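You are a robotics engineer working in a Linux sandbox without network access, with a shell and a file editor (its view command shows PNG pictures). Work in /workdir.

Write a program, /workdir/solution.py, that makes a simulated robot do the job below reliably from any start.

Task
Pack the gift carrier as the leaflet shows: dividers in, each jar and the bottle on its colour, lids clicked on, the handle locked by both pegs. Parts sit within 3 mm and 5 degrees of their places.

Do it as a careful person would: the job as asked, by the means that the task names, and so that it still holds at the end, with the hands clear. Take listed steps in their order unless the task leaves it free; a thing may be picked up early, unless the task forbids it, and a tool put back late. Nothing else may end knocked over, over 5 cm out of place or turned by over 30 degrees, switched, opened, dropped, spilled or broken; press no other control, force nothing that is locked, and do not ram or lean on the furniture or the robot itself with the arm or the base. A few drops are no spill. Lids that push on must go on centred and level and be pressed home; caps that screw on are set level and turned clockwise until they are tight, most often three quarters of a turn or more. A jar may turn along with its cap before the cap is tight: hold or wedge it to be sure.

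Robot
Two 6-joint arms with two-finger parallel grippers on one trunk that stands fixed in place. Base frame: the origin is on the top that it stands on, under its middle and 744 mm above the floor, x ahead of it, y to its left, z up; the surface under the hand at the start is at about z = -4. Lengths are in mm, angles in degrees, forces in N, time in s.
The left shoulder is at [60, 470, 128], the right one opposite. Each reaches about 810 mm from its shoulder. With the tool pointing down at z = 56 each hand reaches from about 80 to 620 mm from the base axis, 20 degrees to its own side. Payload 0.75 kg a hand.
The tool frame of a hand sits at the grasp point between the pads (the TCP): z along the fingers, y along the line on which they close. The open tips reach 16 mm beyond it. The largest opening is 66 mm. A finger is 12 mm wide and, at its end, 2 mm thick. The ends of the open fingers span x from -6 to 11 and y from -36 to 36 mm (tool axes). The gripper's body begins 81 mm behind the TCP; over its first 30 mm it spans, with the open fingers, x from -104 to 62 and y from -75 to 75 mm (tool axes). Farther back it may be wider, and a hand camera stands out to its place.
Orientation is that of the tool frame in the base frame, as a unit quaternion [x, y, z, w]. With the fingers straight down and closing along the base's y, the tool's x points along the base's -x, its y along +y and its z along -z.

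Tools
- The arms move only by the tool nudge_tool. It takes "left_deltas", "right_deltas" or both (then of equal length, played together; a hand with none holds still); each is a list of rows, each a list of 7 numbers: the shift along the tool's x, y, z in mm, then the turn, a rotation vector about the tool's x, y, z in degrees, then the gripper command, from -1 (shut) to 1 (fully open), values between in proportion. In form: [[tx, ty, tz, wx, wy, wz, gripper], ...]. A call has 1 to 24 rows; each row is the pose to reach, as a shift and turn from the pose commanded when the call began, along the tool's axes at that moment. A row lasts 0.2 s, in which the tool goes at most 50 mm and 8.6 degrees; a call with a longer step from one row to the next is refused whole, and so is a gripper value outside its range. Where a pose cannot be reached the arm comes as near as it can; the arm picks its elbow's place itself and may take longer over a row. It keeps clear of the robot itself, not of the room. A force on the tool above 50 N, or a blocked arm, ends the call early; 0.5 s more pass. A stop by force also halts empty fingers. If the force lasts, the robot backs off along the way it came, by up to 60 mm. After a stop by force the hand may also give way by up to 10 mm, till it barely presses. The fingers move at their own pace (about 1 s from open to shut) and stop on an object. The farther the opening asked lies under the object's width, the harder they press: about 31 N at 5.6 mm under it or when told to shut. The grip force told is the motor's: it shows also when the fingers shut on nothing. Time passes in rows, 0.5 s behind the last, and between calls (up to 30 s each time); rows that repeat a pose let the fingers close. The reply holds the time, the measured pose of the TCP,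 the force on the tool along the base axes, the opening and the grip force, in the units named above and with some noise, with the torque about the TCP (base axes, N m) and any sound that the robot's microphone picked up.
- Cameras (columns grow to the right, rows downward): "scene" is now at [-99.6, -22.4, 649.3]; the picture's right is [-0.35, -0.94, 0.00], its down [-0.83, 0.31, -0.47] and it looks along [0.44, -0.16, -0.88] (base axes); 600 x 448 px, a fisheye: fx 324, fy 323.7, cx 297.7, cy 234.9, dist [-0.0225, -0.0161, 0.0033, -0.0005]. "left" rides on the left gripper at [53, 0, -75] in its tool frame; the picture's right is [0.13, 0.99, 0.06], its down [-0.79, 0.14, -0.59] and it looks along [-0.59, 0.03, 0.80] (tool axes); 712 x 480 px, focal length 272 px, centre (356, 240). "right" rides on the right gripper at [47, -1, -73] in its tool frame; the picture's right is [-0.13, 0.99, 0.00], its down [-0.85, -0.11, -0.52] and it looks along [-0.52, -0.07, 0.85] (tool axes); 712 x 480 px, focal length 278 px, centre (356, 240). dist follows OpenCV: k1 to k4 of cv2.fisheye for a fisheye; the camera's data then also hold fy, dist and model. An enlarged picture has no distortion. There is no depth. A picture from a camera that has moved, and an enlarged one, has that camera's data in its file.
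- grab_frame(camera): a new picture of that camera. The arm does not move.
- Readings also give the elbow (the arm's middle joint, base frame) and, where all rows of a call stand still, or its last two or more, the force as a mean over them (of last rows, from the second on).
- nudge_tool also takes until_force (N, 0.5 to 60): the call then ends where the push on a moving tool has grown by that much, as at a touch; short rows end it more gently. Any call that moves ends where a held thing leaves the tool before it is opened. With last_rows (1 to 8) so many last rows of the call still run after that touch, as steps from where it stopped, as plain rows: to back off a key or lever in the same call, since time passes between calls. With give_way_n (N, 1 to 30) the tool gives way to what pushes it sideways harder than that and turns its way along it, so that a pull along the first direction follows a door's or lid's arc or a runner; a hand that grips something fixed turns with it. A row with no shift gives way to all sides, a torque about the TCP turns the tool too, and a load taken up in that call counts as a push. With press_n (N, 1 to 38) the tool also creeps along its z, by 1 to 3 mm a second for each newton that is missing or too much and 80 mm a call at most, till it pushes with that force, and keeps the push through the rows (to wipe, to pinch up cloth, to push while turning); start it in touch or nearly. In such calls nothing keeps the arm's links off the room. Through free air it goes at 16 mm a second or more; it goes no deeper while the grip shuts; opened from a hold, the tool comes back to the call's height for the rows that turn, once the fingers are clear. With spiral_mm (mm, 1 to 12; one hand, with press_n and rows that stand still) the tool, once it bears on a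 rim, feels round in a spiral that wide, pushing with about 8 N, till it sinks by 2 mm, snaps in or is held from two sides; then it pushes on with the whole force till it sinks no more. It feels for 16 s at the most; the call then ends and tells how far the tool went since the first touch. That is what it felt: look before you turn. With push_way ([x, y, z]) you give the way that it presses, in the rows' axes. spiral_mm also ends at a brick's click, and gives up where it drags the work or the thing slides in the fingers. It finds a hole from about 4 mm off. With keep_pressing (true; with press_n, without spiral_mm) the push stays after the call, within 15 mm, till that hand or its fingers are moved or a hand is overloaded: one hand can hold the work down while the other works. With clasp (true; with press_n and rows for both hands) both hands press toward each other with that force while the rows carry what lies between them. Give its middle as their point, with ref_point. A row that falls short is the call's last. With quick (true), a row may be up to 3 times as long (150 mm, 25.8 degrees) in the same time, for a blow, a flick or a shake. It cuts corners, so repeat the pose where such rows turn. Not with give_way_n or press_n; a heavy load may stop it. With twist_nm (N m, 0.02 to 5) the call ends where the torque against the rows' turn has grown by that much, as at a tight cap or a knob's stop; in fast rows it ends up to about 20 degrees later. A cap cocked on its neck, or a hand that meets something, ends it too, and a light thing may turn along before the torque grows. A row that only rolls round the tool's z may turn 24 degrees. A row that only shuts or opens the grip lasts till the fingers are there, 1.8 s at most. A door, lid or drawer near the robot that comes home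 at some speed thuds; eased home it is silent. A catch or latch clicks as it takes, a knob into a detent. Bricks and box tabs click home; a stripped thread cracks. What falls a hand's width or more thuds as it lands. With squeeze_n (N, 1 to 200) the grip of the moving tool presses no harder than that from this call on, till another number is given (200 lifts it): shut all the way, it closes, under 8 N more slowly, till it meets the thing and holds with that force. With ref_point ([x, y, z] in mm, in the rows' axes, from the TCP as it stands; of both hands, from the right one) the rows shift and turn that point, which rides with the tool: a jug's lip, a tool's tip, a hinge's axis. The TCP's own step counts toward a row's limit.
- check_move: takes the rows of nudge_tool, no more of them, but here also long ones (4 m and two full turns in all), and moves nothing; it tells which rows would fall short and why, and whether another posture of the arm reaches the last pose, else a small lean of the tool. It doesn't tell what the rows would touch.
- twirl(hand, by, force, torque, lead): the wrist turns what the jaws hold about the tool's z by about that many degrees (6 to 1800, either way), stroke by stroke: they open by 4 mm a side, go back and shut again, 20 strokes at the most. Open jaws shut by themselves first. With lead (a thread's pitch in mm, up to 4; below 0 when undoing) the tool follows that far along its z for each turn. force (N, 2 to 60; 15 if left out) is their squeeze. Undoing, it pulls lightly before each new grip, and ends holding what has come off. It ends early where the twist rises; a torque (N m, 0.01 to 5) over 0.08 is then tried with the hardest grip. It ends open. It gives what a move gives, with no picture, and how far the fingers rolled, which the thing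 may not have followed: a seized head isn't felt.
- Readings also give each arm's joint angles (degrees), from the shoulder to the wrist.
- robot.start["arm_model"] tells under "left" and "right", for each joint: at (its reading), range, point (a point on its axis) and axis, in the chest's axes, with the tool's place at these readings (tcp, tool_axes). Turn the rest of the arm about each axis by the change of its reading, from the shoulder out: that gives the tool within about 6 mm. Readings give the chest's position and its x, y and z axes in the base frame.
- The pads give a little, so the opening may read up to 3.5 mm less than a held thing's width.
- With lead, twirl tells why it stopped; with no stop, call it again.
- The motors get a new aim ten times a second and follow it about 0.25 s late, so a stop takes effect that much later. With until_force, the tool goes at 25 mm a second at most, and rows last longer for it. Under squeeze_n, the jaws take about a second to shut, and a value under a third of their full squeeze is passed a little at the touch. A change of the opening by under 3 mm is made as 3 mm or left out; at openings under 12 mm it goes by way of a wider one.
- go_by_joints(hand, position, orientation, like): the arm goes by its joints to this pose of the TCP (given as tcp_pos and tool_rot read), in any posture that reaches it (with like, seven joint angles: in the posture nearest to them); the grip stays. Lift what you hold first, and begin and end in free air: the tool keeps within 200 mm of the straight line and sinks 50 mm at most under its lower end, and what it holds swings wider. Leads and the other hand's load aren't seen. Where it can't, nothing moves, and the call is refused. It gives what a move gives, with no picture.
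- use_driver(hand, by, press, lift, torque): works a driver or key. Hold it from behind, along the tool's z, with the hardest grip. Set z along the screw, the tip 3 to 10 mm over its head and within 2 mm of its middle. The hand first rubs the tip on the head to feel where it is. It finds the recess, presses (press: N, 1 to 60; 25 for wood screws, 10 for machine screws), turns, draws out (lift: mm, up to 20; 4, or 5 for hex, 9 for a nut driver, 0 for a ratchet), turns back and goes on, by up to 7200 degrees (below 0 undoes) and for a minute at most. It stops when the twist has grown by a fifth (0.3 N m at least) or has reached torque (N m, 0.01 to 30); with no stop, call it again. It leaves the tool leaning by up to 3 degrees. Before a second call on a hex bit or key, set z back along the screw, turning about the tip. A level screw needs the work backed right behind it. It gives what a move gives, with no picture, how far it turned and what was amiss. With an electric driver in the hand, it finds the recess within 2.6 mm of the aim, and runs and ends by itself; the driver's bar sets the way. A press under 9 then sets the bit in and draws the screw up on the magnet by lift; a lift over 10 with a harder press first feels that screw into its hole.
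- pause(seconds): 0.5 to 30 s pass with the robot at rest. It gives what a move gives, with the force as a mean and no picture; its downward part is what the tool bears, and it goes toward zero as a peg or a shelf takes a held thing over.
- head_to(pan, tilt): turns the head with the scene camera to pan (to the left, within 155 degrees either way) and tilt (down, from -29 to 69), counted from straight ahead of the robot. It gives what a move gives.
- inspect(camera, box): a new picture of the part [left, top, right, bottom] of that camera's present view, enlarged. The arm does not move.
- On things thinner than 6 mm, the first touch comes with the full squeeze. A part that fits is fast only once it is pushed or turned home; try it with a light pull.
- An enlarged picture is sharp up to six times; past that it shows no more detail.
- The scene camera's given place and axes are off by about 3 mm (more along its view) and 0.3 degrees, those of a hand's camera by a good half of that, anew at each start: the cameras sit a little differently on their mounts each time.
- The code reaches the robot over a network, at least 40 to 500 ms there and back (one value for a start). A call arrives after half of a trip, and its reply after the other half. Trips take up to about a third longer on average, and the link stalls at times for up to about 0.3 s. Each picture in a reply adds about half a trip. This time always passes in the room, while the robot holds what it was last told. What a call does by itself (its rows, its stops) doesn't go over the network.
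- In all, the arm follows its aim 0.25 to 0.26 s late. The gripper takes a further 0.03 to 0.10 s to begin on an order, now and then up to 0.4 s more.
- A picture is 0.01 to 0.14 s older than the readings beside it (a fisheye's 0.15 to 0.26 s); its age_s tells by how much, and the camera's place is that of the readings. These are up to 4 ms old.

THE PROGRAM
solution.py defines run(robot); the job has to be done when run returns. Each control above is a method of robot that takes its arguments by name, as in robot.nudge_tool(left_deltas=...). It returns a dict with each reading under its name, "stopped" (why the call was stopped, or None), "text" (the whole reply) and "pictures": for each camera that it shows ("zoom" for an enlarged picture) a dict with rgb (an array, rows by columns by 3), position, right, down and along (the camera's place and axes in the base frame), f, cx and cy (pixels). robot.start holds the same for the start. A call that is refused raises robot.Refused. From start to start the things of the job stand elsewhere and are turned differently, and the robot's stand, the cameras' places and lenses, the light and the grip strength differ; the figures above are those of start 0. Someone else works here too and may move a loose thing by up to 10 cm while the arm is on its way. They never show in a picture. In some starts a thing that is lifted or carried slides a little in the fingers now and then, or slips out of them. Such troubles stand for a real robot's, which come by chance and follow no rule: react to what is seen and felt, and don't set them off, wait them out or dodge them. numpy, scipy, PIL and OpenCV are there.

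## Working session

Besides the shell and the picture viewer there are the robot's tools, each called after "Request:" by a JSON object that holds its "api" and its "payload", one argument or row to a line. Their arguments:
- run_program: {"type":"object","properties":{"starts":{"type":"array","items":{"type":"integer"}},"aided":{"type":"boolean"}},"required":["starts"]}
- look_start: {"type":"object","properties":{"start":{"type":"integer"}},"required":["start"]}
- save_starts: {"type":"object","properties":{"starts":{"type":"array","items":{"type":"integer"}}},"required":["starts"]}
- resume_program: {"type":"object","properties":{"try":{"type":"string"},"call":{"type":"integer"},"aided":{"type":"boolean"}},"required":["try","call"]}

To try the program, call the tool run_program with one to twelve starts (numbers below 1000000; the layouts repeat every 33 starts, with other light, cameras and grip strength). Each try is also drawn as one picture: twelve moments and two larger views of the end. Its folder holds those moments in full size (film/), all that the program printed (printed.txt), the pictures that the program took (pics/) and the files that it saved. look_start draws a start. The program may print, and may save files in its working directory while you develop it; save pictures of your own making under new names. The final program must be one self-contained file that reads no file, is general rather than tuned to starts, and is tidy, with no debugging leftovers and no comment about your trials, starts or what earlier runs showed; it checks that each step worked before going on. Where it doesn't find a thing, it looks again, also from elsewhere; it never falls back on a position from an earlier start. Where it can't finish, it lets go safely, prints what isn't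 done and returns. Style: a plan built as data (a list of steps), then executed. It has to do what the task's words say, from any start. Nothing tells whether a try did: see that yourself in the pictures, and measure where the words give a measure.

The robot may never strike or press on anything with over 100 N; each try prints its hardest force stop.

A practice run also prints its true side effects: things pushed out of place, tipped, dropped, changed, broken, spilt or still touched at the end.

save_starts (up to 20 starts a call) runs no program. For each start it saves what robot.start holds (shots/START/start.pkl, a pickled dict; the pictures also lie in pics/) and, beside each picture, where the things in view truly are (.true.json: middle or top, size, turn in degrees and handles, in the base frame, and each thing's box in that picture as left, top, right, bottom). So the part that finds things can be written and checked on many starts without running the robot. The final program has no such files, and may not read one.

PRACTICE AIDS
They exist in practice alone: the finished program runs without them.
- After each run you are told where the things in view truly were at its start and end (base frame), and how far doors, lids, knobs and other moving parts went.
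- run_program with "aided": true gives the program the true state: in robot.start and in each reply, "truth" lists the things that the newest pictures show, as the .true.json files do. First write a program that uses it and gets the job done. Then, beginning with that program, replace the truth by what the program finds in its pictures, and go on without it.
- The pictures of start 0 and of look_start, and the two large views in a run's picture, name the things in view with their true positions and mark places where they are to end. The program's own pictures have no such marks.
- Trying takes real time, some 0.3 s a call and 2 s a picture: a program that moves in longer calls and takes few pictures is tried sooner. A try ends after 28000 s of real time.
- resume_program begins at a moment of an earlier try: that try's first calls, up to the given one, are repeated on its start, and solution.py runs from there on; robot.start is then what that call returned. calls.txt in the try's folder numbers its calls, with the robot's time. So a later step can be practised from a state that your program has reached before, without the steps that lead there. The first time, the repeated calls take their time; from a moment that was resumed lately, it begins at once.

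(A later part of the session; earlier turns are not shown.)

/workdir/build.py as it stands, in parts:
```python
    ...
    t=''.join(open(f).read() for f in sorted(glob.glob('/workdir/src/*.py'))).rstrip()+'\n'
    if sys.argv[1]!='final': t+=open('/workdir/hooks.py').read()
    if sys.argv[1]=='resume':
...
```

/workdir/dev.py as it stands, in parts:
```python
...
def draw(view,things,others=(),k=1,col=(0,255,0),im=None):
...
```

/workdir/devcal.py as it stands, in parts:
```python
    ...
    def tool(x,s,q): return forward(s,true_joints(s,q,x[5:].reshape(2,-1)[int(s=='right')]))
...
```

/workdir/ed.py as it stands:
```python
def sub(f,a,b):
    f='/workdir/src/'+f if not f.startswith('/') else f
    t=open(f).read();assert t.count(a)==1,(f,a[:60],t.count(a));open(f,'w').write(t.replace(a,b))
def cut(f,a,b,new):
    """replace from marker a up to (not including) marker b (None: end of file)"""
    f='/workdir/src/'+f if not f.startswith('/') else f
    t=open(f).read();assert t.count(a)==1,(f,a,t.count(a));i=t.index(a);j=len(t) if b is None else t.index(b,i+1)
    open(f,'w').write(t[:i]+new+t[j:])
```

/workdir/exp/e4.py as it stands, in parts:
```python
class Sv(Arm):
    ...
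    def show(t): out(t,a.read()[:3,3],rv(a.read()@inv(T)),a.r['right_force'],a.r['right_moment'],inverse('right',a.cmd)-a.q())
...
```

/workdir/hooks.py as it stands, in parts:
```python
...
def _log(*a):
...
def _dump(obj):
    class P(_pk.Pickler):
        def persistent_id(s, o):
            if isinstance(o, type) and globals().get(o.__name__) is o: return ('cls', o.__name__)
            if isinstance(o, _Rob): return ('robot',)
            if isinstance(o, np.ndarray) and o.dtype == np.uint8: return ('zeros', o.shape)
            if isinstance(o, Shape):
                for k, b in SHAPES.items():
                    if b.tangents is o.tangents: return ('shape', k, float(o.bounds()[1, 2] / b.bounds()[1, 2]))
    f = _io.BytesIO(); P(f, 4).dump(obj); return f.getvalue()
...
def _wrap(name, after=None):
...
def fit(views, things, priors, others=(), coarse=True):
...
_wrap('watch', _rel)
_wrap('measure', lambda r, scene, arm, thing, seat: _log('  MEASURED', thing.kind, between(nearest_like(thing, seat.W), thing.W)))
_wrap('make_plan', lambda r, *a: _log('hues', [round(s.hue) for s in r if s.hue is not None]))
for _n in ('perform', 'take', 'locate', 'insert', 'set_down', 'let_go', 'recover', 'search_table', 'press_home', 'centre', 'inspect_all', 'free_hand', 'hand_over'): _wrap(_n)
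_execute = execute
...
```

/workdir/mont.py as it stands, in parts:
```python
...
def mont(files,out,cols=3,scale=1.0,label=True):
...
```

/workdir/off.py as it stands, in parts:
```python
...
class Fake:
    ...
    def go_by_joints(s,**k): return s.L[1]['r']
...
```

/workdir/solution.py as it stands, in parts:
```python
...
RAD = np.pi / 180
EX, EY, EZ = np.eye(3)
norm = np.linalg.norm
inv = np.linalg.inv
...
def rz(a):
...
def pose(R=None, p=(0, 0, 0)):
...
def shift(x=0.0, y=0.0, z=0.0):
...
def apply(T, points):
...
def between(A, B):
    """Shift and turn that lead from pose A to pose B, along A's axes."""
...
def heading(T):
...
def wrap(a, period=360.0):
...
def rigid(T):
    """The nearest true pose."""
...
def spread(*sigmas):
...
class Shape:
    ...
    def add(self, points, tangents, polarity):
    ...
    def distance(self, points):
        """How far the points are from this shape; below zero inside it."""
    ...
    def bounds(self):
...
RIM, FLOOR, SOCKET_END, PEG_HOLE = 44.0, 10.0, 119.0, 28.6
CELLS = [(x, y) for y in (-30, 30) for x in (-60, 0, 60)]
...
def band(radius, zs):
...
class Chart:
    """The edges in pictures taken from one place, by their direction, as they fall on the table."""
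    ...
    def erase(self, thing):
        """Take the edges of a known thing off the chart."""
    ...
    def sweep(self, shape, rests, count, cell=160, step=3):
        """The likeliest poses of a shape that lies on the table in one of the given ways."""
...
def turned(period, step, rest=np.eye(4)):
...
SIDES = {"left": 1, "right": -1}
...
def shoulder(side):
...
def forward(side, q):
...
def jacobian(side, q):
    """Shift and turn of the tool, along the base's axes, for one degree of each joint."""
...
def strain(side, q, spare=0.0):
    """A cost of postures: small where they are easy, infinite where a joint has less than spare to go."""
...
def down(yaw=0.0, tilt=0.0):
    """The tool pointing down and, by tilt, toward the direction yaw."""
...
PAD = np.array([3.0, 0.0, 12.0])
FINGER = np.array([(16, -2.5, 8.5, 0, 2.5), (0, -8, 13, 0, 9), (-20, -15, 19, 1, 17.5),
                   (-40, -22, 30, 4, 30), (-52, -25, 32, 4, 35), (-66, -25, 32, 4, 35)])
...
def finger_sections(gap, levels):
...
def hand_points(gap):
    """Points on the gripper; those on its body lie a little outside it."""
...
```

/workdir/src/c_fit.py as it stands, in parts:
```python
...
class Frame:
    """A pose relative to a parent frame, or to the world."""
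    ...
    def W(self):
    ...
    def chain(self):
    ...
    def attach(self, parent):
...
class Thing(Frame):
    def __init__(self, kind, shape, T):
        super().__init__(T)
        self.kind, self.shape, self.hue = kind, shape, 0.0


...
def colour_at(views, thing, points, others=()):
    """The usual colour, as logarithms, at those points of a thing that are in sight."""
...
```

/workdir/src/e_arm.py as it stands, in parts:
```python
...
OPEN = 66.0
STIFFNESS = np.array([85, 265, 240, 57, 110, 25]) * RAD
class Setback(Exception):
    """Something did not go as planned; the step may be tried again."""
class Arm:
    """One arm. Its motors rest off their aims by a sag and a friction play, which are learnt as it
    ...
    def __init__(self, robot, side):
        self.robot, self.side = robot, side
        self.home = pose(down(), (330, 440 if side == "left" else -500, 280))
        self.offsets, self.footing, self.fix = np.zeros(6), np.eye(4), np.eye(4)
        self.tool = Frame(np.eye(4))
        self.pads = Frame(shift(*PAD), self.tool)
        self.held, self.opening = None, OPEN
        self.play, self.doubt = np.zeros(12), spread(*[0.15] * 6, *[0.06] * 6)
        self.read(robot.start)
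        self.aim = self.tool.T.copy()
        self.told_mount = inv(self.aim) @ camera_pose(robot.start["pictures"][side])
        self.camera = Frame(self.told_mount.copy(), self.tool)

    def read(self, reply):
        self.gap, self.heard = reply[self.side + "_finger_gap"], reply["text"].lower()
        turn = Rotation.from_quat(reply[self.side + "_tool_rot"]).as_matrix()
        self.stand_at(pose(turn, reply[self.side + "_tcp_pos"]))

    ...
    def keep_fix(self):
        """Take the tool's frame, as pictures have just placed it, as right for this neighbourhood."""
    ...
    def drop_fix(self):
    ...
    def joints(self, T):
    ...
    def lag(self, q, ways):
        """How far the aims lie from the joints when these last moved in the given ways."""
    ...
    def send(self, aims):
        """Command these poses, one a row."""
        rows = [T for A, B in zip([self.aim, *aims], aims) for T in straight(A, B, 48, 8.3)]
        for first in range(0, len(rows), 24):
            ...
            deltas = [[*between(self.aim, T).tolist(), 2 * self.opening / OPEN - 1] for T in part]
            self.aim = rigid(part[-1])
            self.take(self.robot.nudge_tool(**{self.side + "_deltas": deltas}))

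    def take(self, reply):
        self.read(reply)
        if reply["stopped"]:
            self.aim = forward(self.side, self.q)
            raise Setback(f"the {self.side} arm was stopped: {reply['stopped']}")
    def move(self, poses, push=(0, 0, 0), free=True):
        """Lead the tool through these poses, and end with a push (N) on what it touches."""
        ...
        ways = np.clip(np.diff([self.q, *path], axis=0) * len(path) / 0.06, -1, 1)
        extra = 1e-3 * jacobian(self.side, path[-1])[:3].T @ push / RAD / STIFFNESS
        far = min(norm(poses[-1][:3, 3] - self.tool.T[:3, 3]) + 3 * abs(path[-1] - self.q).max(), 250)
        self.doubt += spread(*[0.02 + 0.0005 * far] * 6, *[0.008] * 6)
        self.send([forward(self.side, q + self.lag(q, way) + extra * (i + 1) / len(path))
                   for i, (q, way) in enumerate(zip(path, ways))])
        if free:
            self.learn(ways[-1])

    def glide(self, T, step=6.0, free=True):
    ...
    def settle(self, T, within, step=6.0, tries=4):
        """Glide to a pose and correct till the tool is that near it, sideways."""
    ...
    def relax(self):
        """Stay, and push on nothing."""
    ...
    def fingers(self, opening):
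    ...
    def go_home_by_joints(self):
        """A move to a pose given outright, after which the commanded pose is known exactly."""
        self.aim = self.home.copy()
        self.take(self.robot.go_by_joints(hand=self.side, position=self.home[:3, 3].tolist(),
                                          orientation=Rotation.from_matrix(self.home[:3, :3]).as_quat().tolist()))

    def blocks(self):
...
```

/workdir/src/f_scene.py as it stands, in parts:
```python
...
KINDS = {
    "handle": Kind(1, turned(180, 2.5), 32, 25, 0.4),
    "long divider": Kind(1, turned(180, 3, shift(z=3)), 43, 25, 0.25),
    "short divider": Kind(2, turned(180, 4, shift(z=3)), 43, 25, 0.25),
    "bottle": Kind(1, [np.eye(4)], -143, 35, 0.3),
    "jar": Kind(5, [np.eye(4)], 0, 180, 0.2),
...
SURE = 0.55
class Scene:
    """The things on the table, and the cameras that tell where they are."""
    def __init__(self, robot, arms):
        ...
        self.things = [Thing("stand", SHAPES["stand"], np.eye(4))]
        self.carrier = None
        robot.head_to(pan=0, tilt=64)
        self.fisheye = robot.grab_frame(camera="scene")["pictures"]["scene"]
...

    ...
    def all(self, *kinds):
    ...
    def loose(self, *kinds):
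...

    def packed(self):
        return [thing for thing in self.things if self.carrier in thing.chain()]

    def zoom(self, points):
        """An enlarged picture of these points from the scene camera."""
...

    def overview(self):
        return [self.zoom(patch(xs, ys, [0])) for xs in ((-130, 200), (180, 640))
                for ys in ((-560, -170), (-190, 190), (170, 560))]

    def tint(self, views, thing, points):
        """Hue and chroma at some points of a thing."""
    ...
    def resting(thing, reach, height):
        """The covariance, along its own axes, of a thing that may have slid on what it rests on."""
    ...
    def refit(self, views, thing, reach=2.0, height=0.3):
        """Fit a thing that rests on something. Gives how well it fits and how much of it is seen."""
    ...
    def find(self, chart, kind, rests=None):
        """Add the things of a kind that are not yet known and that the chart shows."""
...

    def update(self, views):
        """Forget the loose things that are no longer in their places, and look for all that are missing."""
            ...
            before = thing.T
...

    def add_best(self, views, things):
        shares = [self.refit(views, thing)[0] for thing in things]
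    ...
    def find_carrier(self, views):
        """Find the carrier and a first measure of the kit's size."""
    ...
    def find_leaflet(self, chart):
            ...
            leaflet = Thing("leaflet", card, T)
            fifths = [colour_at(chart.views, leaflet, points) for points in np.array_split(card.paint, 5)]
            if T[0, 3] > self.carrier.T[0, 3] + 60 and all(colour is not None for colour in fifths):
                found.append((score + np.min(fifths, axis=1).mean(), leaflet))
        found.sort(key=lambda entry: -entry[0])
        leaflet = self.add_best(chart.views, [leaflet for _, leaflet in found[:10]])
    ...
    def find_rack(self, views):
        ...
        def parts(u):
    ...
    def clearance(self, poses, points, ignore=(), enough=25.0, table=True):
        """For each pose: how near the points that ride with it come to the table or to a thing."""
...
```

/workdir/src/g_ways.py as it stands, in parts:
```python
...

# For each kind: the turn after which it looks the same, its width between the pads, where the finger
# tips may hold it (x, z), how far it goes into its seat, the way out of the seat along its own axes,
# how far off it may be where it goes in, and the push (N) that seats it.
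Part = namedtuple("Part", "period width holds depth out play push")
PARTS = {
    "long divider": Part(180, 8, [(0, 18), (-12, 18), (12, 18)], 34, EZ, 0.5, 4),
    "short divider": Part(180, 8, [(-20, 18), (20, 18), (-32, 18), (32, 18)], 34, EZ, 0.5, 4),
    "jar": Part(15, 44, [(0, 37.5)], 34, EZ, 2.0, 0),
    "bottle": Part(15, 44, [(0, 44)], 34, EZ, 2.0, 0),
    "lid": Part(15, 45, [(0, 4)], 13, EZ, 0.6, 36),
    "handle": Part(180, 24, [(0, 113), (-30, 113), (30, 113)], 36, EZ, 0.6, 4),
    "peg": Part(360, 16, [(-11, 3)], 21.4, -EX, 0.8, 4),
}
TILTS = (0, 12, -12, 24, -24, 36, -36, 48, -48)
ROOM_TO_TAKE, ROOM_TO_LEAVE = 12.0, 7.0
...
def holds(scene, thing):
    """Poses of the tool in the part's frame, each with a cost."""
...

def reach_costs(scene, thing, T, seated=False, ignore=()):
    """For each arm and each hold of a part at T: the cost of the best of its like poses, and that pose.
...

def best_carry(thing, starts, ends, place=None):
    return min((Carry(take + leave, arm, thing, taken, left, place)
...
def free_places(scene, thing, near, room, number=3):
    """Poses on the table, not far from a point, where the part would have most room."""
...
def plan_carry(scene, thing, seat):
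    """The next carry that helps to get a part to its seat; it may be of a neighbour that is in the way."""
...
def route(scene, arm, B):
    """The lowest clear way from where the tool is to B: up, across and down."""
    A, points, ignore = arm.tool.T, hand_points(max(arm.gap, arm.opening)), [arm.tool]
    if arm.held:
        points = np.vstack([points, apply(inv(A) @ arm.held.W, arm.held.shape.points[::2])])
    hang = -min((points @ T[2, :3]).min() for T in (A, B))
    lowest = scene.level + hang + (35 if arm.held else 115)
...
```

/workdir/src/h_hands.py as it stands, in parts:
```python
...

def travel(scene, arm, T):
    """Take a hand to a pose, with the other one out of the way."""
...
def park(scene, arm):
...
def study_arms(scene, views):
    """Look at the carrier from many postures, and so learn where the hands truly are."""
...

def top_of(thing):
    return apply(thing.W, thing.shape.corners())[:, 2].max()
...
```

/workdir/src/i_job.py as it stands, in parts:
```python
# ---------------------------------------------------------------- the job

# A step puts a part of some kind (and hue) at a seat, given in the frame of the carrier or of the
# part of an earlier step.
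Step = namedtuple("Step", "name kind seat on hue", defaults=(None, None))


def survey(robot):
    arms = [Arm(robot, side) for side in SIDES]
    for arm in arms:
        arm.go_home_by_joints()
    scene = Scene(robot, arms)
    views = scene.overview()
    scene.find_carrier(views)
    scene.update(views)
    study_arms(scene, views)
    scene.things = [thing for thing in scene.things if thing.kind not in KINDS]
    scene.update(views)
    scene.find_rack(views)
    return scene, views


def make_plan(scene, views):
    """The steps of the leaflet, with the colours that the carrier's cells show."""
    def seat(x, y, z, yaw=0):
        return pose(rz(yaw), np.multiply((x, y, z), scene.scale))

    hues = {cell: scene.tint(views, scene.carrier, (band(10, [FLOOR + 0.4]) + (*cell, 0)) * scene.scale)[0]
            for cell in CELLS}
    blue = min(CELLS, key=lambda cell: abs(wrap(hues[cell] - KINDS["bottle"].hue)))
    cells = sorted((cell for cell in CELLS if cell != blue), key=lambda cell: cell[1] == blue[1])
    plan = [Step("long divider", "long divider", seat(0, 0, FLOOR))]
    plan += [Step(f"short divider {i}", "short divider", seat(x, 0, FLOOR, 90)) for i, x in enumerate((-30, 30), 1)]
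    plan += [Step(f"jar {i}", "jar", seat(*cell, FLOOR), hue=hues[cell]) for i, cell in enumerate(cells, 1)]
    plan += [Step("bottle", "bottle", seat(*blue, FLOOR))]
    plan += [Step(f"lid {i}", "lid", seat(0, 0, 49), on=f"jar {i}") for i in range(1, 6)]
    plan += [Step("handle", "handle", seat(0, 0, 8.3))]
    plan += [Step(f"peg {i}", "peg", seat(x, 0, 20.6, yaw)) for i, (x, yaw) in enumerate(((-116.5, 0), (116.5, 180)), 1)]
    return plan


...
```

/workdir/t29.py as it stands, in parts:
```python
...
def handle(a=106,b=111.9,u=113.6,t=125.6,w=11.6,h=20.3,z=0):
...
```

```bash
cd /workdir && cp -r src tmp/src_v1 && python3 - <<'EOF'
from ed import *
# ---- arm
sub('e_arm.py','''        self.held, self.opening = None, OPEN
''','''        self.held, self.opening, self.sounds = None, OPEN, ""
        self.pushing = np.zeros(6)
''')
sub('e_arm.py','''        self.gap, self.heard = reply[self.side + "_finger_gap"], reply["text"].lower()
''','''        self.gap = reply[self.side + "_finger_gap"]
        self.sounds += str(reply.get("heard") or "")
''')
sub('e_arm.py','''            self.aim = rigid(part[-1])
            self.take(self.robot.nudge_tool(**{self.side + "_deltas": deltas}))

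    def take(self, reply):
        self.read(reply)
        if reply["stopped"]:
''','''            self.order(self.robot.nudge_tool, part[-1], **{self.side + "_deltas": deltas})

    def order(self, control, aim, **arguments):
        """Make a call that moves the arm, and keep track of the pose that it commands."""
        try:
            reply = control(**arguments)
        except self.robot.Refused as refusal:
            raise Setback(f"the {self.side} arm refused a move: {refusal}") from refusal
        self.read(reply)
        self.aim = rigid(aim)
        if reply["stopped"]:
''')
sub('e_arm.py','''        extra = 1e-3 * jacobian(self.side, path[-1])[:3].T @ push / RAD / STIFFNESS
''','''        torque = 1e-3 * jacobian(self.side, path[-1])[:3].T @ push / RAD
        beyond = np.linspace(self.pushing, torque / STIFFNESS, len(path) + 1)[1:]
        self.pushing = beyond[-1]
''')
sub('e_arm.py','''        self.send([forward(self.side, q + self.lag(q, way) + extra * (i + 1) / len(path))
                   for i, (q, way) in enumerate(zip(path, ways))])
''','''        self.send([forward(self.side, q + self.lag(q, way) + more) for q, way, more in zip(path, ways, beyond)])
''')
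sub('e_arm.py','''        self.aim = self.home.copy()
        self.take(self.robot.go_by_joints(hand=self.side, position=self.home[:3, 3].tolist(),
                                          orientation=Rotation.from_matrix(self.home[:3, :3]).as_quat().tolist()))
''','''        self.order(self.robot.go_by_joints, self.home, hand=self.side, position=self.home[:3, 3].tolist(),
                   orientation=Rotation.from_matrix(self.home[:3, :3]).as_quat().tolist())

    def points(self):
        """Points on the hand and on what it holds, along the tool's axes."""
        points = [hand_points(max(self.gap, self.opening))]
        if self.held:
            points.append(apply(inv(self.tool.T) @ self.held.W, self.held.shape.points[::2]))
        return np.vstack(points)
''')
# ---- scene
sub('f_scene.py','''        self.carrier = None
''','''        self.carrier, self.doubted = None, set()
''')
sub('f_scene.py','''    def packed(self):
        return [thing for thing in self.things if self.carrier in thing.chain()]
''','''    def group(self, frame):
        """A thing and all that rides on it."""
        return [thing for thing in self.things if frame in thing.chain()]

    def forget(self, thing):
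        self.things = [other for other in self.things if thing not in other.chain()]

    def lacking(self):
        return [kind for kind, spec in KINDS.items() if len(self.all(kind)) < spec.number]
''')
sub('f_scene.py','''    def overview(self):
''','''    def zoom_on(self, things):
        return self.zoom(np.vstack([apply(thing.W, thing.shape.corners()) for thing in things]))

    def overview(self):
''')
cut('f_scene.py','    def update(self, views):','    def add_best','''    def gone(self, views, things, least):
        """Those of the things that the views ought to show in their places, but do not."""
        missed = []
        for thing in things:
            before = thing.T
            share, seen = self.refit(views, thing)
            thing.T = before
            if seen > 0.3 and share < least:
                missed.append(thing)
        return missed

    def find_lacking(self, views):
        chart = Chart(views, self.level)
        for thing in self.things:
            chart.erase(thing)
        for kind in self.lacking():
            self.find(chart, kind)

    def update(self, views):
        """Forget the loose things that are no longer in their places, and look for all that are missing."""
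        for thing in self.gone(views, self.loose(), SURE):
            self.forget(thing)
        self.find_lacking(views)

    def follow_carrier(self, views):
        """Find the carrier anew, wherever it may have been put."""
        carrier, before = self.carrier, self.carrier.T
        if self.refit(views, carrier, 5, 0.05)[0] > SURE:
            return
        for _, T in Chart(views, self.level).sweep(carrier.shape, turned(180, 3), 8, step=4):
            carrier.T = pose(rz(heading(before) + wrap(heading(T) - heading(before), 180)), T[:3, 3])
            if self.refit(views, carrier, 4, 0.05)[0] > SURE:
                return
        carrier.T = before
        raise Setback("the carrier is not to be seen")

''')
# ---- ways
cut('g_ways.py','# For each kind: the turn','TILTS =','''# For each kind: the turn after which it looks the same, its width between the pads, where the finger
# tips may hold it (x, z), how far it goes into its seat, the way out of the seat along its own axes,
# and how far off it may be where it goes in.
Part = namedtuple("Part", "period width holds depth out play")
PARTS = {
    "long divider": Part(180, 8, [(0, 18), (-12, 18), (12, 18)], 34, EZ, 0.5),
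    "short divider": Part(180, 8, [(-20, 18), (20, 18), (-32, 18), (32, 18)], 34, EZ, 0.5),
    "jar": Part(15, 44, [(0, 37.5)], 34, EZ, 2.0),
    "bottle": Part(15, 44, [(0, 44)], 34, EZ, 2.0),
    "lid": Part(15, 45, [(0, 4)], 11.5, EZ, 0.6),
    "handle": Part(180, 24, [(0, 113), (-30, 113), (30, 113)], 36, EZ, 0.6),
    "peg": Part(360, 16, [(-11, 3)], 21.4, -EX, 0.8),
}
''')
cut('g_ways.py','def reach_costs','def best_carry','''def opening_at(scene, thing, T):
    """How wide the fingers open round a part at T: in the carrier there is less room."""
    cramped = scene.carrier.shape.distance(apply(inv(scene.carrier.W), [T[:3, 3]]))[0] < 5
    return min(PARTS[thing.kind].width * scene.scale + (ROOM_TO_LEAVE if cramped else ROOM_TO_TAKE), OPEN)


def reach_cost(scene, arm, thing, hold, T, seated=False, ignore=()):
    """The cost of the best of the like poses of a hold on a part at T, and that pose.
    The hand comes down from above, and at a seat it goes the last stroke the way the part goes in."""
    part = PARTS[thing.kind]
    back = T[:3, :3] @ part.out * (part.depth + 12) if seated else 45 * EZ
    way = np.array([shift(*back * s) for s in (0, 0.3, 1)] + [shift(*back + z * EZ) for z in (30, 70, 110)])
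    grips = np.array(turned(360, part.period, hold))
    poses = way @ (T @ grips)[:, None]
    cost = strain(arm.side, arm.joints(poses[:, [0, 3]]), 6).mean(1)
    able = np.flatnonzero(np.isfinite(cost))
    if len(able):
        points = hand_points(part.width * scene.scale + ROOM_TO_LEAVE if seated else opening_at(scene, thing, T))
        gaps = scene.clearance(poses[able].reshape(-1, 4, 4), points, [thing, *ignore]).reshape(len(able), -1)
        cost[able] += np.where(gaps.min(1) > 0.6, (10 / np.maximum(gaps, 0.6)) @ (0.5, 0.5, 0.5, 1, 1, 1), np.inf)
    return cost.min(), grips[cost.argmin()]


def reach_costs(scene, thing, T, seated=False, ignore=()):
    """Cost, arm and pose for each arm and each hold of a part at T."""
    found = []
    for arm, (own, hold) in itertools.product(scene.arms, holds(scene, thing)):
        cost, grip = reach_cost(scene, arm, thing, hold, T, seated, ignore)
        found.append((own / 2 + cost, arm, grip))
    return found


''')
sub('g_ways.py','''    A, points, ignore = arm.tool.T, hand_points(max(arm.gap, arm.opening)), [arm.tool]
    if arm.held:
        points = np.vstack([points, apply(inv(A) @ arm.held.W, arm.held.shape.points[::2])])
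''','''    A, points, ignore = arm.tool.T, arm.points(), [arm.tool]
''')
t=open('src/g_ways.py').read().rstrip()+'''


def lookouts(scene, arm):
    """Poses from which the hand's camera looks over its side of the table."""
    poses = []
    for bearing, far in ((0, 300), (35, 430), (40, 250), (70, 430), (85, 250)):
        yaw = -bearing * SIDES[arm.side]
        poses.append(pose(down(yaw, -5), shoulder(arm.side) + rz(yaw) @ (far, 0, 100)))
    return [T for T in poses if scene.clearance([T], hand_points(OPEN))[0] > 24]


'''
open('src/g_ways.py','w').write(t)
# ---- hands
cut('h_hands.py','def top_of',None,'''def top_of(scene, thing):
    return max(apply(part.W, part.shape.corners())[:, 2].max() for part in scene.group(thing))


def empty_hand(arm):
    arm.held, arm.pads.T = None, shift(*PAD)


def check_hold(scene, arm):
    """Raise a setback if the fingers have shut on nothing."""
    thing = arm.held
    if arm.gap < PARTS[thing.kind].width * 0.9 - 4:
        scene.forget(thing)
        empty_hand(arm)
        raise Setback(f"the {thing.kind} has left the fingers")


def locate(scene, arm, thing):
    """Find, with the hand's camera, just where the hand is against a thing that rests. Gives the view."""
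    view, before = arm.view(), thing.T
    for coarse, reach in ((True, 4.0), (False, 1.5)):
        priors = {thing: scene.resting(thing, reach, 1.0), arm.tool: spread(0.3, 0.3, 1.0, 0.3, 0.3, 0.1)}
        share, count = fit([view], scene.group(thing), priors, scene.things, coarse)[1][thing]
    if share < SURE or count < 20:
        thing.T = before
        arm.drop_fix()
        raise Setback(f"the {thing.kind} is not where it was seen")
    arm.keep_fix()
    return view


def check_neighbours(scene, view, thing):
    """Raise a setback, once for each, if things that might now be in the hand's way have left their places."""
    near = [other for other in scene.loose() if other not in {thing, *scene.doubted}
            and other.shape.distance(apply(inv(other.W), [thing.W[:3, 3]]))[0] < 150]
    gone = near and scene.gone([view, scene.zoom_on(near)], near, 0.45)
    if gone:
        scene.doubted.update(gone)
        raise Setback(f"a {gone[0].kind} nearby is not where it was seen")


def take(scene, carry):
    """Grip a thing and lift it."""
    arm, thing = carry.arm, carry.thing
    width = PARTS[thing.kind].width * scene.scale
    arm.opening = opening_at(scene, thing, thing.W)
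    rise = top_of(scene, thing) + 32 - (thing.W @ carry.taken)[2, 3]
    travel(scene, arm, shift(z=rise) @ thing.W @ carry.taken)
    check_neighbours(scene, locate(scene, arm, thing), thing)
    arm.settle(shift(z=rise - 10) @ thing.W @ carry.taken, 1.5)
    arm.settle(thing.W @ carry.taken, 0.8)
    arm.fingers(0)
    if not width - 4.5 < arm.gap < width + 2.5:
        raise Setback(f"the fingers did not shut on the {thing.kind}")
    thing.attach(arm.pads)
    thing.T = thing.T @ carry.taken @ inv(carry.left)
    squared = inv(arm.pads.T) @ inv(carry.left)
    thing.T = pose(squared[:3, :3], (thing.T[0, 3], squared[1, 3], thing.T[2, 3]))
    arm.held = thing
    arm.glide(shift(z=30) @ arm.tool.T, free=False)
    check_hold(scene, arm)


def look_at_carrier(scene, reach, also=()):
    """A view from the scene camera, with the carrier fitted to it."""
    view, carrier = scene.zoom_on([*scene.group(scene.carrier), *also]), scene.carrier
    before = carrier.T
    if fit([view], [carrier], {carrier: scene.resting(carrier, reach, 0.05)}, scene.things)[1][carrier][0] < SURE:
        carrier.T = before
        raise Setback("the carrier is not where it was seen")
    return view


def watch(scene, arm, seat, reach=1.0):
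    """Find, with two cameras, just how the held thing lies in the fingers and against its seat."""
    thing, carrier = arm.held, scene.carrier
    check_hold(scene, arm)
    views = [arm.view(), look_at_carrier(scene, 3, [thing]) if seat.parent else scene.zoom_on([thing])]
    load, before = scene.group(thing), arm.pads.T
    for wider in (reach, 2, 4):
        arm.pads.T = before
        priors = {arm.pads: spread(3 * wider, 0.7 * reach, 3 * wider, 1.5 * reach, 5 * wider, reach)}
        if fit(views, load, priors, scene.things)[1][thing][0] > 0.5:
            break
    else:
        arm.pads.T = before
        raise Setback(f"the {thing.kind} is not to be seen in the fingers")
    if seat.parent:
        priors.update({carrier: scene.resting(carrier, 1.0, 0.05), arm.tool: TOOL_DOUBT})
        if seat.parent is not carrier:
            priors[seat.parent] = scene.resting(seat.parent, 1.0, 0.1)
    fit(views, [*load, *seat.chain()[1:]], priors, scene.things, coarse=False)
    arm.keep_fix()


def open_hand(scene, arm, parent):
    """Let go of the held thing, which from now on rides on parent."""
    thing = arm.held
    arm.relax()
    thing.attach(parent)
    empty_hand(arm)
    arm.fingers(PARTS[thing.kind].width * scene.scale + ROOM_TO_LEAVE)


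def rise_over(scene, arm, thing):
    arm.glide(shift(z=top_of(scene, thing) + 32 - arm.tool.T[2, 3]) @ arm.tool.T, free=False)


def let_go(scene, arm, parent=None):
    thing = arm.held
    open_hand(scene, arm, parent)
    rise_over(scene, arm, thing)


def set_down(scene, arm, place):
    """Stand the held thing on the table."""
    thing = arm.held

    def tool_at(height):
        return shift(z=height) @ place @ inv(thing.W) @ arm.tool.T

    travel(scene, arm, tool_at(15))
    watch(scene, arm, Frame(place))
    arm.glide(tool_at(-1.5), 2, free=False)
    let_go(scene, arm)
    thing.T = pose(place[:3, :3], (*thing.T[:2, 3], place[2, 3]))
    locate(scene, arm, thing)


def tool_for(arm, seat, height, aside=(0, 0, 0)):
    """The pose of the tool that has the held part so far out of its seat."""
    return seat.W @ shift(*PARTS[arm.held.kind].out * height + aside) @ inv(arm.held.W) @ arm.tool.T


def way_left(thing, seat):
    corners = thing.shape.corners()
    return ((apply(inv(seat.W) @ thing.W, corners) - corners) @ PARTS[thing.kind].out).max()


def enter(scene, arm, seat):
    """Bring the held part to the mouth of its seat, and try lightly till it goes in."""
    thing = arm.held
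    part, rng = PARTS[thing.kind], np.random.default_rng(0)
    mouth = part.depth * scene.scale
    travel(scene, arm, tool_for(arm, seat, mouth + 12))
    watch(scene, arm, seat)
    for attempt in range(14):
        aside = np.cross(part.out, rng.normal(size=3)) * min(0.06 * attempt, 0.6)
        arm.settle(tool_for(arm, seat, mouth + 3, aside), part.play, 3)
        arm.glide(tool_for(arm, seat, mouth - 6, aside), 2, free=False)
        watch(scene, arm, seat, 0.4)
        if way_left(thing, seat) < mouth - 2:
            return
        arm.glide(tool_for(arm, seat, mouth + 9), 4, free=False)
    raise Setback(f"the {thing.kind} does not go in")


def slide(arm, seat, height, push):
    """Slide the held part on into its seat, down to some height, easing it where it binds."""
    thing = arm.held
    out, rng = PARTS[thing.kind].out, np.random.default_rng(0)
    for attempt in range(8):
        aside = np.cross(out, rng.normal(size=3)) * min(0.5 * attempt, 1.5)
        arm.glide(tool_for(arm, seat, height, aside), 3, free=False)
        if push:
            arm.move([tool_for(arm, seat, height - 1, aside)] * 2, -push * seat.W[:3, :3] @ out, free=False)
        if way_left(thing, seat) < height + 2.7:
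            return
        arm.glide(tool_for(arm, seat, way_left(thing, seat) + 4), 3, free=False)
    raise Setback(f"the {thing.kind} does not go home")


def centre(arm, seat):
    """Lift the held jar or bottle a little and stand it down again, till it is in the middle of its cell."""
    aside = np.zeros(3)
    for attempt in range(5):
        miss = between(seat.W, arm.held.W)[:3] * (1, 1, 0)
        if norm(miss) < 1.1 + 0.1 * attempt:
            break
        if attempt:
            aside -= 0.6 * miss
        arm.glide(tool_for(arm, seat, 5, aside), 3)
        arm.glide(tool_for(arm, seat, -1, aside), 2, free=False)


def slot_in(scene, arm, seat):
    """Seat a divider or the handle."""
    enter(scene, arm, seat)
    slide(arm, seat, 0, 4)
    let_go(scene, arm, scene.carrier)


def stand_in(scene, arm, seat):
    """Stand a jar or the bottle in its cell."""
    enter(scene, arm, seat)
    slide(arm, seat, -1, 0)
    centre(arm, seat)
    let_go(scene, arm, scene.carrier)


def click_on(scene, arm, seat):
    """Press a lid on, harder and harder till it clicks, and leave its jar in the middle of the cell."""
    lid, jar = arm.held, seat.parent
    arm.sounds = ""
    enter(scene, arm, seat)
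    slide(arm, seat, 0.5, 0)
    for force in (6, 12, 18, 24, 30, 35, 40):
        if not clicked(arm):
            arm.move([tool_for(arm, seat, 0)] * 3, -force * EZ, free=False)
    arm.relax()
    if not clicked(arm):
        raise Setback("the lid does not click")
    jar.T, jar.parent = lid.T @ inv(seat.T), arm.pads
    lid.T, lid.parent = seat.T, jar
    arm.held = jar
    cell = Frame(nearest_like(jar, jar.seat), scene.carrier)
    watch(scene, arm, cell, 0.3)
    centre(arm, cell)
    let_go(scene, arm, scene.carrier)


def clicked(arm):
    return "snap" in arm.sounds or "click" in arm.sounds


def pin_in(scene, arm, seat):
    """Put a peg most of the way in, let go, and nudge it home with the shut fingers."""
    peg = arm.held
    enter(scene, arm, seat)
    slide(arm, seat, 5, 0)
    hold = inv(peg.W) @ arm.tool.T
    tips = apply(hold, np.vstack(finger_sections(0, FINGER[:1, 0])))
    lead = tips[tips[:, 0].argmax()] * (1, 0, 1) + hold[1, 3] * EY
    low, high = peg.shape.bounds()
    touching = shift(*(low[0], 0, (low[2] + high[2]) / 2) - lead) @ hold
    open_hand(scene, arm, scene.carrier)
    arm.settle(seat.W @ shift(-13) @ touching, 1.2)
    arm.fingers(0)
    for beyond in (1.5, 3, 5):
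        arm.glide(seat.W @ shift(beyond) @ touching, 2, free=False)
        arm.glide(seat.W @ shift(-13) @ touching, free=False)
        if measure(scene, [look_at_carrier(scene, 4), arm.view()], peg, arm)[0] < 1.5:
            break
    rise_over(scene, arm, peg)


def nearest_like(thing, seat):
    """Of the poses in which a part would look as in a seat, the one nearest to its own."""
    period = PARTS[thing.kind].period
    turn = heading(inv(seat.W) @ thing.W)
    return seat.T @ pose(rz(turn if period < 180 else turn - wrap(turn, period)))


def measure(scene, views, thing, arm=None):
    """How far, in mm and in degrees, a part that was let go is from its seat."""
    carrier, seat = scene.carrier, nearest_like(thing, thing.seat)
    priors = {thing: spread(1.5, 0.7, 1.5, 2, 2, 1), carrier: scene.resting(carrier, 0.5, 0.05)}
    if thing.kind in ("jar", "bottle"):
        thing.T = pose(seat[:3, :3], (*thing.T[:2, 3], seat[2, 3]))
        priors[thing] = scene.resting(thing, 1.5, 0.2)
    fit(views, scene.group(thing), {thing: priors[thing]}, scene.things)
    if arm:
        priors[arm.tool] = TOOL_DOUBT
    shares = fit(views, [*scene.group(thing), carrier], priors, scene.things, coarse=False)[1]
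    if any(share < 0.4 and count > 15 for share, count in shares.values()):
        return np.inf, np.inf
    middle = shift(*thing.shape.bounds().mean(0))
    miss = between(seat @ middle, thing.T @ middle)
    return norm(miss[:3]), norm(miss[3:])


''')
sub('h_hands.py','def travel(','''TOOL_DOUBT = spread(0.7, 0.7, 0.5, 0.15, 0.15, 0.2)


def travel(''')
sub('c_fit.py','self.kind, self.shape, self.hue = kind, shape, 0.0','self.kind, self.shape, self.hue, self.seat = kind, shape, 0.0, None')
open('src/i_job.py','w').write('''# ---------------------------------------------------------------- the job

# A step puts a part of some kind (and hue), by a skill, at a seat that is given in the frame of the
# carrier or of the part of an earlier step. A step without a part checks all earlier ones.
Step = namedtuple("Step", "name kind skill seat on hue", defaults=(None,) * 5)
TRIES = 6
NEAR_ENOUGH, WELL_CENTRED, TURN_ALLOWED = 3.0, 2.0, 5.0


def survey(robot, arms):
    """Find the carrier, learn the arms' errors from it, and then find all the parts."""
    scene = Scene(robot, arms)
    views = scene.overview()
    scene.find_carrier(views)
    scene.update(views)
    study_arms(scene, views)
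    views, studied = scene.overview(), scene.carrier.T
    scene.follow_carrier(views)
    if norm(between(studied, scene.carrier.T)) > 2:
        raise Setback("the carrier was moved while it was looked at")
    scene.things = [thing for thing in scene.things if thing.kind not in KINDS]
    scene.update(views)
    scene.find_rack(views)
    return scene, views


def make_plan(scene, views):
    """The steps of the leaflet, with the colours that the carrier's cells show."""
    def seat(x, y, z, yaw=0):
        return pose(rz(yaw), np.multiply((x, y, z), scene.scale))

    hues = {cell: scene.tint(views, scene.carrier, (band(10, [FLOOR + 0.4]) + (*cell, 0)) * scene.scale)[0]
            for cell in CELLS}
    blue = min(CELLS, key=lambda cell: abs(wrap(hues[cell] - KINDS["bottle"].hue)))
    cells = sorted((cell for cell in CELLS if cell != blue), key=lambda cell: cell[1] == blue[1])
    return [
        Step("long divider", "long divider", slot_in, seat(0, 0, FLOOR)),
        Step("short divider 1", "short divider", slot_in, seat(-30, 0, FLOOR, 90)),
        Step("short divider 2", "short divider", slot_in, seat(30, 0, FLOOR, 90)),
        *(Step(f"jar {i}", "jar", stand_in, seat(*cell, FLOOR), hue=hues[cell]) for i, cell in enumerate(cells, 1)),
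        Step("bottle", "bottle", stand_in, seat(*blue, FLOOR)),
        *(Step(f"lid {i}", "lid", click_on, seat(0, 0, 51.5), on=f"jar {i}") for i in range(1, 6)),
        Step("check of the cells"),
        Step("handle", "handle", slot_in, seat(0, 0, 8)),
        Step("peg 1", "peg", pin_in, seat(2.5 - SOCKET_END, 0, PEG_HOLE - 8)),
        Step("peg 2", "peg", pin_in, seat(SOCKET_END - 2.5, 0, PEG_HOLE - 8, 180)),
        Step("last check"),
    ]


def search_table(scene):
    """Look, with the hands' cameras, for what the scene camera does not show."""
    for arm in scene.arms:
        for T in lookouts(scene, arm):
            if scene.lacking():
                travel(scene, arm, T)
                scene.find_lacking([arm.view()])


def choose(scene, step, plan, done):
    """The loose parts that would do for a step."""
    things = scene.loose(step.kind)
    if step.hue is not None and things:
        steps = [other for other in plan if other.kind == step.kind and other.name not in done]
        unlike = abs(wrap(np.subtract.outer([other.hue for other in steps], [thing.hue for thing in things])))
        things = [things[j] for i, j in zip(*linear_sum_assignment(unlike ** 2)) if steps[i] is step]
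    if not things:
        raise Setback(f"no {step.kind} for it is to be seen")
    return things


def verify(scene, views, things, done, arm=None):
    """Measure seated parts; the step of one that is off its place is to be done again."""
    for name, thing in list(done.items()):
        if thing in things and thing.parent is scene.carrier:
            miss, turn = measure(scene, views, thing, arm)
            fussy = thing.kind in ("jar", "bottle") and thing not in scene.doubted
            if miss > (WELL_CENTRED if fussy else NEAR_ENOUGH) or turn > TURN_ALLOWED:
                scene.doubted.add(thing)
                thing.attach(None)
                del done[name]
                raise Setback(f"{name} is {miss:.1f} mm and {turn:.1f} degrees off its place")


def perform(scene, step, plan, done):
    """Fetch the part of a step, seat it, and measure how it sits."""
    seat = Frame(step.seat, done[step.on] if step.on else scene.carrier)
    for _ in range(5):
        carry = min((plan_carry(scene, thing, seat.W) for thing in choose(scene, step, plan, done)),
                    key=lambda carry: carry.cost)
        arm, thing = carry.arm, carry.thing
        take(scene, carry)
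        if carry.place is None:
            break
        set_down(scene, arm, carry.place)
    else:
        raise Setback(f"the {step.kind} gets no nearer to its place")
    thing.seat = seat
    step.skill(scene, arm, seat)
    done[step.name] = thing
    verify(scene, [look_at_carrier(scene, 3), arm.view()], thing.chain(), done, arm)


def review(scene, step, plan, done):
    """With the hands out of the way, measure all that has been packed."""
    for arm in scene.arms:
        park(scene, arm)
    verify(scene, [look_at_carrier(scene, 3)], scene.things, done)
    done[step.name] = None


def back_out(scene, arm):
    """Free a hand, with what it holds, from what it is close to."""
    out = EZ
    if arm.held:
        out = arm.held.W[:3, :3] @ PARTS[arm.held.kind].out
    elif arm.opening < arm.gap - 3:
        arm.fingers(arm.gap + ROOM_TO_LEAVE)
    poses = [shift(*out * way) @ arm.tool.T for way in range(0, 55, 5)]
    free = scene.clearance(poses, arm.points(), [arm.tool], 5).argmax()
    if free:
        arm.glide(poses[free], 3, free=False)


def put_aside(scene, arm):
    """Stand the held thing at a free place."""
    thing = arm.held
    hold = inv(thing.W) @ arm.tool.T
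    options = [(*reach_cost(scene, arm, thing, hold, place), place)
               for place in free_places(scene, thing, (200, 200 * SIDES[arm.side]), 45, 6)]
    cost, grip, place = min(options, key=lambda option: option[0], default=(np.inf, None, None))
    if not np.isfinite(cost):
        raise Setback(f"there is no room to set the {thing.kind} down")
    thing.T = thing.T @ hold @ inv(grip)
    set_down(scene, arm, place)


def recover(scene):
    """After a setback: free the hands, and find out anew where everything is."""
    for arm in scene.arms:
        back_out(scene, arm)
        park(scene, arm)
    views = scene.overview()
    scene.follow_carrier(views)
    scene.update(views)
    for arm in scene.arms:
        if arm.held:
            put_aside(scene, arm)
    search_table(scene)


def execute(scene, plan, done):
    """Always work on the first step that is not done, till none is left or one has failed too often."""
    failures, upset = {step.name: 0 for step in plan}, bool(scene.lacking())
    while len(done) < len(plan) and max(failures.values()) < TRIES:
        step = next(step for step in plan if step.name not in done)
        try:
            if upset:
                recover(scene)
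            (perform if step.kind else review)(scene, step, plan, done)
            upset = False
        except Setback as setback:
            print(f"{step.name}: {setback}")
            failures[step.name] += 1
            upset = True
    for arm in sorted(scene.arms, key=lambda arm: arm.held is None):
        try:
            back_out(scene, arm)
            if arm.held:
                put_aside(scene, arm)
            park(scene, arm)
        except Setback as setback:
            print(f"The {arm.side} hand is not parked: {setback}")


def run(robot):
    arms = [Arm(robot, side) for side in SIDES]
    for _ in range(3):
        try:
            for arm in arms:
                arm.go_home_by_joints()
            scene, views = survey(robot, arms)
            break
        except Setback as setback:
            print(f"survey: {setback}")
    else:
        print("Not done: the whole job, since the kit was not made out.")
        return
    plan, done = make_plan(scene, views), {}
    execute(scene, plan, done)
    left = [step.name for step in plan if step.name not in done]
    print("Not done: " + ", ".join(left) if left else "The carrier is packed and its handle is locked.")
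''')
sub('/workdir/hooks.py','''_wrap('measure', lambda r, scene, arm, thing, seat: _log('  MEASURED', thing.kind, between(nearest_like(thing, seat.W), thing.W)))''',
'''def _meas(r, scene, views, thing, *a):
    m = shift(*thing.shape.bounds().mean(0)); S_ = nearest_like(thing, thing.seat)
    _log('  MEASURED', thing.kind, '%.1f %.1f' % r, (thing.T @ m)[:3, 3] - (S_ @ m)[:3, 3], between(S_, thing.T)[3:], 'seat', thing.seat.T[:2, 3].round().astype(int).tolist())
_wrap('measure', _meas)''')
sub('/workdir/hooks.py',"('perform', 'take', 'locate', 'insert', 'set_down', 'let_go', 'recover', 'search_table', 'press_home', 'centre', 'inspect_all', 'free_hand', 'hand_over')",
"('perform', 'take', 'locate', 'slot_in', 'stand_in', 'click_on', 'pin_in', 'set_down', 'let_go', 'recover', 'search_table', 'review', 'put_aside', 'hand_over')")
EOF
python3 build.py dev; python3 -m pyflakes solution.py 2>&1 | head; grep -n "packed\|scene.zoom(" src/*.py
```

```text
1993 lines
python3.13: No module named pyflakes
src/i_job.py:105:    """With the hands out of the way, measure all that has been packed."""
src/i_job.py:192:    print("Not done: " + ", ".join(left) if left else "The carrier is packed and its handle is locked.")
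```

```bash
cd /workdir && python3 - <<'EOF'
from ed import *
sub('h_hands.py','''        arm.glide(seat.W @ shift(-13) @ touching, free=False)
''','''        arm.glide(seat.W @ shift(-13) @ touching, free=False)
        peg.T = seat.T @ shift(-2)
''')
sub('/workdir/hooks.py','''            if isinstance(o, _Rob): return ('robot',)
''','''            if isinstance(o, _Rob): return ('robot',)
            if type(o) is type(_dump):
                for k, v in globals().items():
                    if v is o: return ('cls', k)
''')
EOF
cat > t31.py <<'EOF'
from off import *
n=int(sys.argv[1]);r=Fake(n);arms=[Arm(r,s) for s in SIDES]
for a in arms: a.go_home_by_joints()
sc=Scene(r,arms);V=sc.overview();sc.find_carrier(V)
print(sc.all('leaflet')[0].T,sc.carrier.T[:3,3])
ims=[cv2.resize(draw(v,sc.all('leaflet','carrier')),None,fx=.7,fy=.7) for v in V[3:][::-1]]+[sc.fisheye['rgb'][:,:,::-1]]
cv2.imwrite('tmp/m.png',mont(ims,2)) 
EOF
cat mont.py; python3 t31.py 2
```

```text
import sys,cv2,numpy as np
def mont(files,out,cols=3,scale=1.0,label=True):
    ims=[]
    for f in files:
        im=cv2.imread(f) if isinstance(f,str) else f
        if scale!=1: im=cv2.resize(im,None,fx=scale,fy=scale,interpolation=cv2.INTER_AREA if scale<1 else cv2.INTER_CUBIC)
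        if label and isinstance(f,str): cv2.putText(im,f[-40:],(3,12),0,0.4,(0,255,255),1)
        ims.append(im)
    h=max(i.shape[0] for i in ims);w=max(i.shape[1] for i in ims)
    rows=(len(ims)+cols-1)//cols
    M=np.zeros((rows*h,cols*w,3),np.uint8)
    for k,i in enumerate(ims):
        M[(k//cols)*h:(k//cols)*h+i.shape[0],(k%cols)*w:(k%cols)*w+i.shape[1]]=i
    cv2.imwrite(out,M)
if __name__=='__main__':
    mont(sys.argv[4:],sys.argv[1],int(sys.argv[2]),float(sys.argv[3]))
[[   1.00    0.00    0.00  630.30]
 [  -0.00    1.00    0.00 -190.07]
 [  -0.00   -0.00    1.00    0.11]
 [   0.00    0.00    0.00    1.00]] [198.65 -13.35   0.00]Traceback (most recent call last):
  File "/workdir/t31.py", line 7, in <module>
    cv2.imwrite('tmp/m.png',mont(ims,2))
                            ~~~~^^^^^^^
  File "/workdir/mont.py", line 14, in mont
    cv2.imwrite(out,M)
    ~~~~~~~~~~~^^^^^^^
cv2.error: OpenCV(4.12.0) :-1: error: (-5:Bad argument) in function 'imwrite'
> Overload resolution failed:
>  - Expected 'filename' to be a str or path-like object
>  - Expected 'filename' to be a str or path-like object
```

```bash
cd /workdir && sed -i "s#cv2.imwrite('tmp/m.png',mont(ims,2))#mont(ims,'tmp/m.png',2,.8)#" t31.py && python3 t31.py 2 >/dev/null; python3 - <<'EOF'
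import pickle,numpy as np
for n in (1,2,3,4,5,6,8,9,10,11,12,13):
    th,k,l=pickle.load(open(f'/workdir/tmp/scene{n}.pkl','rb'))
    print(n,[(kk,T[:2,3].round().tolist(),round(np.degrees(np.arctan2(T[1,0],T[0,0])))) for kk,T,h in th if kk in('leaflet','carrier')],round(k,3))
EOF
```

```text
1 [('carrier', [298.0, 98.0], 87), ('leaflet', [522.0, -17.0], -2)] 0.974
2 [('carrier', [200.0, -13.0], 90), ('leaflet', [635.0, -190.0], 0)] 1.043
3 [('carrier', [224.0, 54.0], 81), ('leaflet', [512.0, -79.0], -5)] 0.924
4 [('carrier', [292.0, 26.0], 88), ('leaflet', [521.0, -104.0], -5)] 1.002
5 [('carrier', [273.0, 48.0], 93), ('leaflet', [531.0, -33.0], 7)] 1.05
6 [('carrier', [184.0, 8.0], 83), ('leaflet', [420.0, -0.0], -1)] 0.931
8 [('carrier', [332.0, 44.0], 84), ('leaflet', [551.0, -84.0], -3)] 1.03
9 [('carrier', [275.0, 28.0], 95), ('leaflet', [513.0, -0.0], -6)] 0.998
10 [('carrier', [274.0, 20.0], 86), ('leaflet', [499.0, -125.0], -4)] 0.981
11 [('carrier', [290.0, 69.0], 76), ('leaflet', [521.0, -45.0], -8)] 0.939
12 [('carrier', [301.0, -11.0], 91), ('leaflet', [531.0, -117.0], 2)] 1.069
13 [('carrier', [261.0, 16.0], 96), ('leaflet', [534.0, -27.0], 1)] 0.985
```

View /workdir/tmp/m.png

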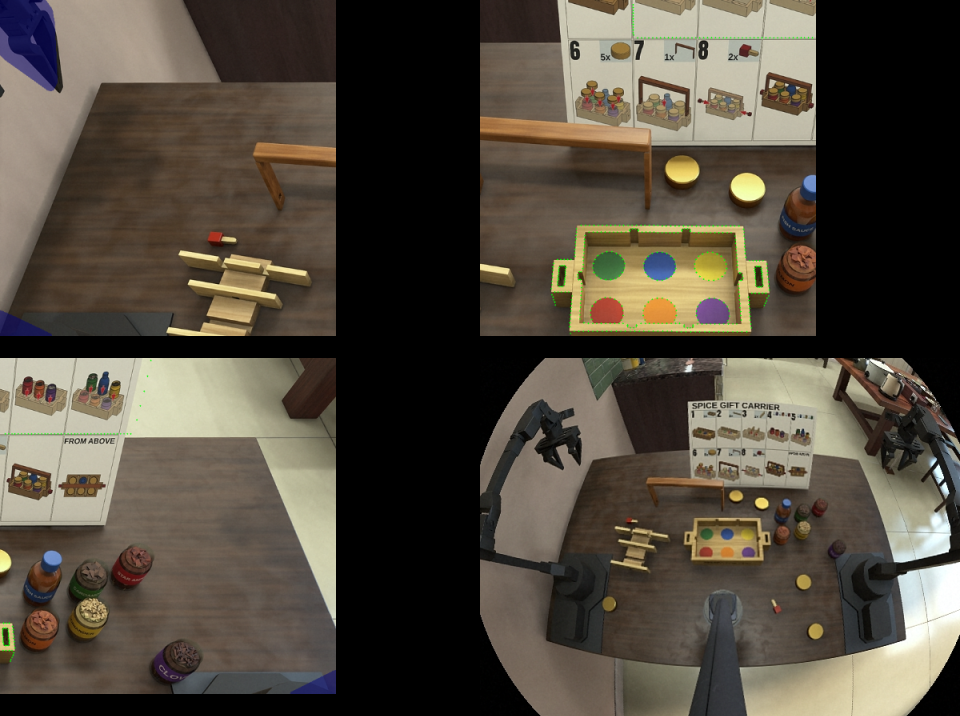

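```bash
cd /workdir && python3 - <<'EOF'
from ed import *
cut('f_scene.py','            fifths = [colour_at','        found.sort(key','''            fifths = [colour_at(chart.views, leaflet, points) for line in (card.paint, card.paint * (-2, 1, 0))
                      for points in np.array_split(line, 5)]
            if 60 < T[0, 3] - self.carrier.T[0, 3] < 380 and all(colour is not None for colour in fifths):
                paper, table = np.min(fifths, axis=1).reshape(2, 5).mean(1)
                found.append((score + (paper - table) / 2, leaflet))
''')
EOF
(python3 off.py 1 2 3 4 5 6 > tmp/o1.txt 2>&1 &  python3 off.py 8 9 10 11 12 13 > tmp/o2.txt 2>&1; wait; cat tmp/o1.txt tmp/o2.txt)
```

```text
1 15s k 0.974/0.979 [1, 1, 1, 1, 2, 1, 5, 5, 2] [] [ 5.20  5.04  4.92] [array([521.86, -16.58])]
2 13s k 1.043/1.059 [1, 1, 1, 1, 2, 1, 5, 5, 2] [] [ 5.31  5.28  5.18] [array([ 425.83, -103.44])]
3 14s k 0.924/0.924 [1, 1, 1, 1, 2, 1, 5, 5, 2] [] [ 5.25  5.23  5.06] [array([ 504.08, -160.18])]
4 17s k 1.002/1.000 [1, 1, 1, 1, 2, 1, 5, 5, 2] [] [ 5.11  5.03  5.02] [array([ 520.85, -104.16])]
5 16s k 1.050/1.042 [1, 1, 1, 1, 2, 1, 5, 5, 2] [] [ 5.34  5.27  5.11] [array([530.94, -33.30])]
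6 16s k 0.931/0.929 [1, 1, 1, 1, 2, 1, 5, 5, 2] [] [ 5.33  5.22  5.07] [array([ 420.07,    0.02])]
8 14s k 1.030/1.025 [1, 1, 1, 1, 2, 1, 5, 5, 2] [] [ 5.36  5.29  5.19] [array([551.41, -83.51])]
9 14s k 0.998/1.000 [1, 1, 1, 1, 2, 1, 5, 5, 2] [] [ 5.22  5.10  4.96] [array([513.10,  -0.08])]
10 14s k 0.981/0.979 [1, 1, 1, 1, 2, 1, 5, 5, 2] [] [ 5.23  5.16  5.02] [array([508.15, -22.40])]
11 16s k 0.939/0.941 [1, 1, 1, 1, 2, 1, 5, 5, 2] [] [ 5.45  5.32  5.16] [array([521.30, -45.48])]
12 15s k 1.069/1.076 [1, 1, 1, 1, 2, 1, 5, 5, 2] [] [ 5.28  5.22  5.19] [array([ 531.10, -117.38])]
13 17s k 0.985/0.992 [1, 1, 1, 1, 2, 1, 5, 5, 2] [] [ 5.28  5.23  5.13] [array([533.80, -26.65])]
```

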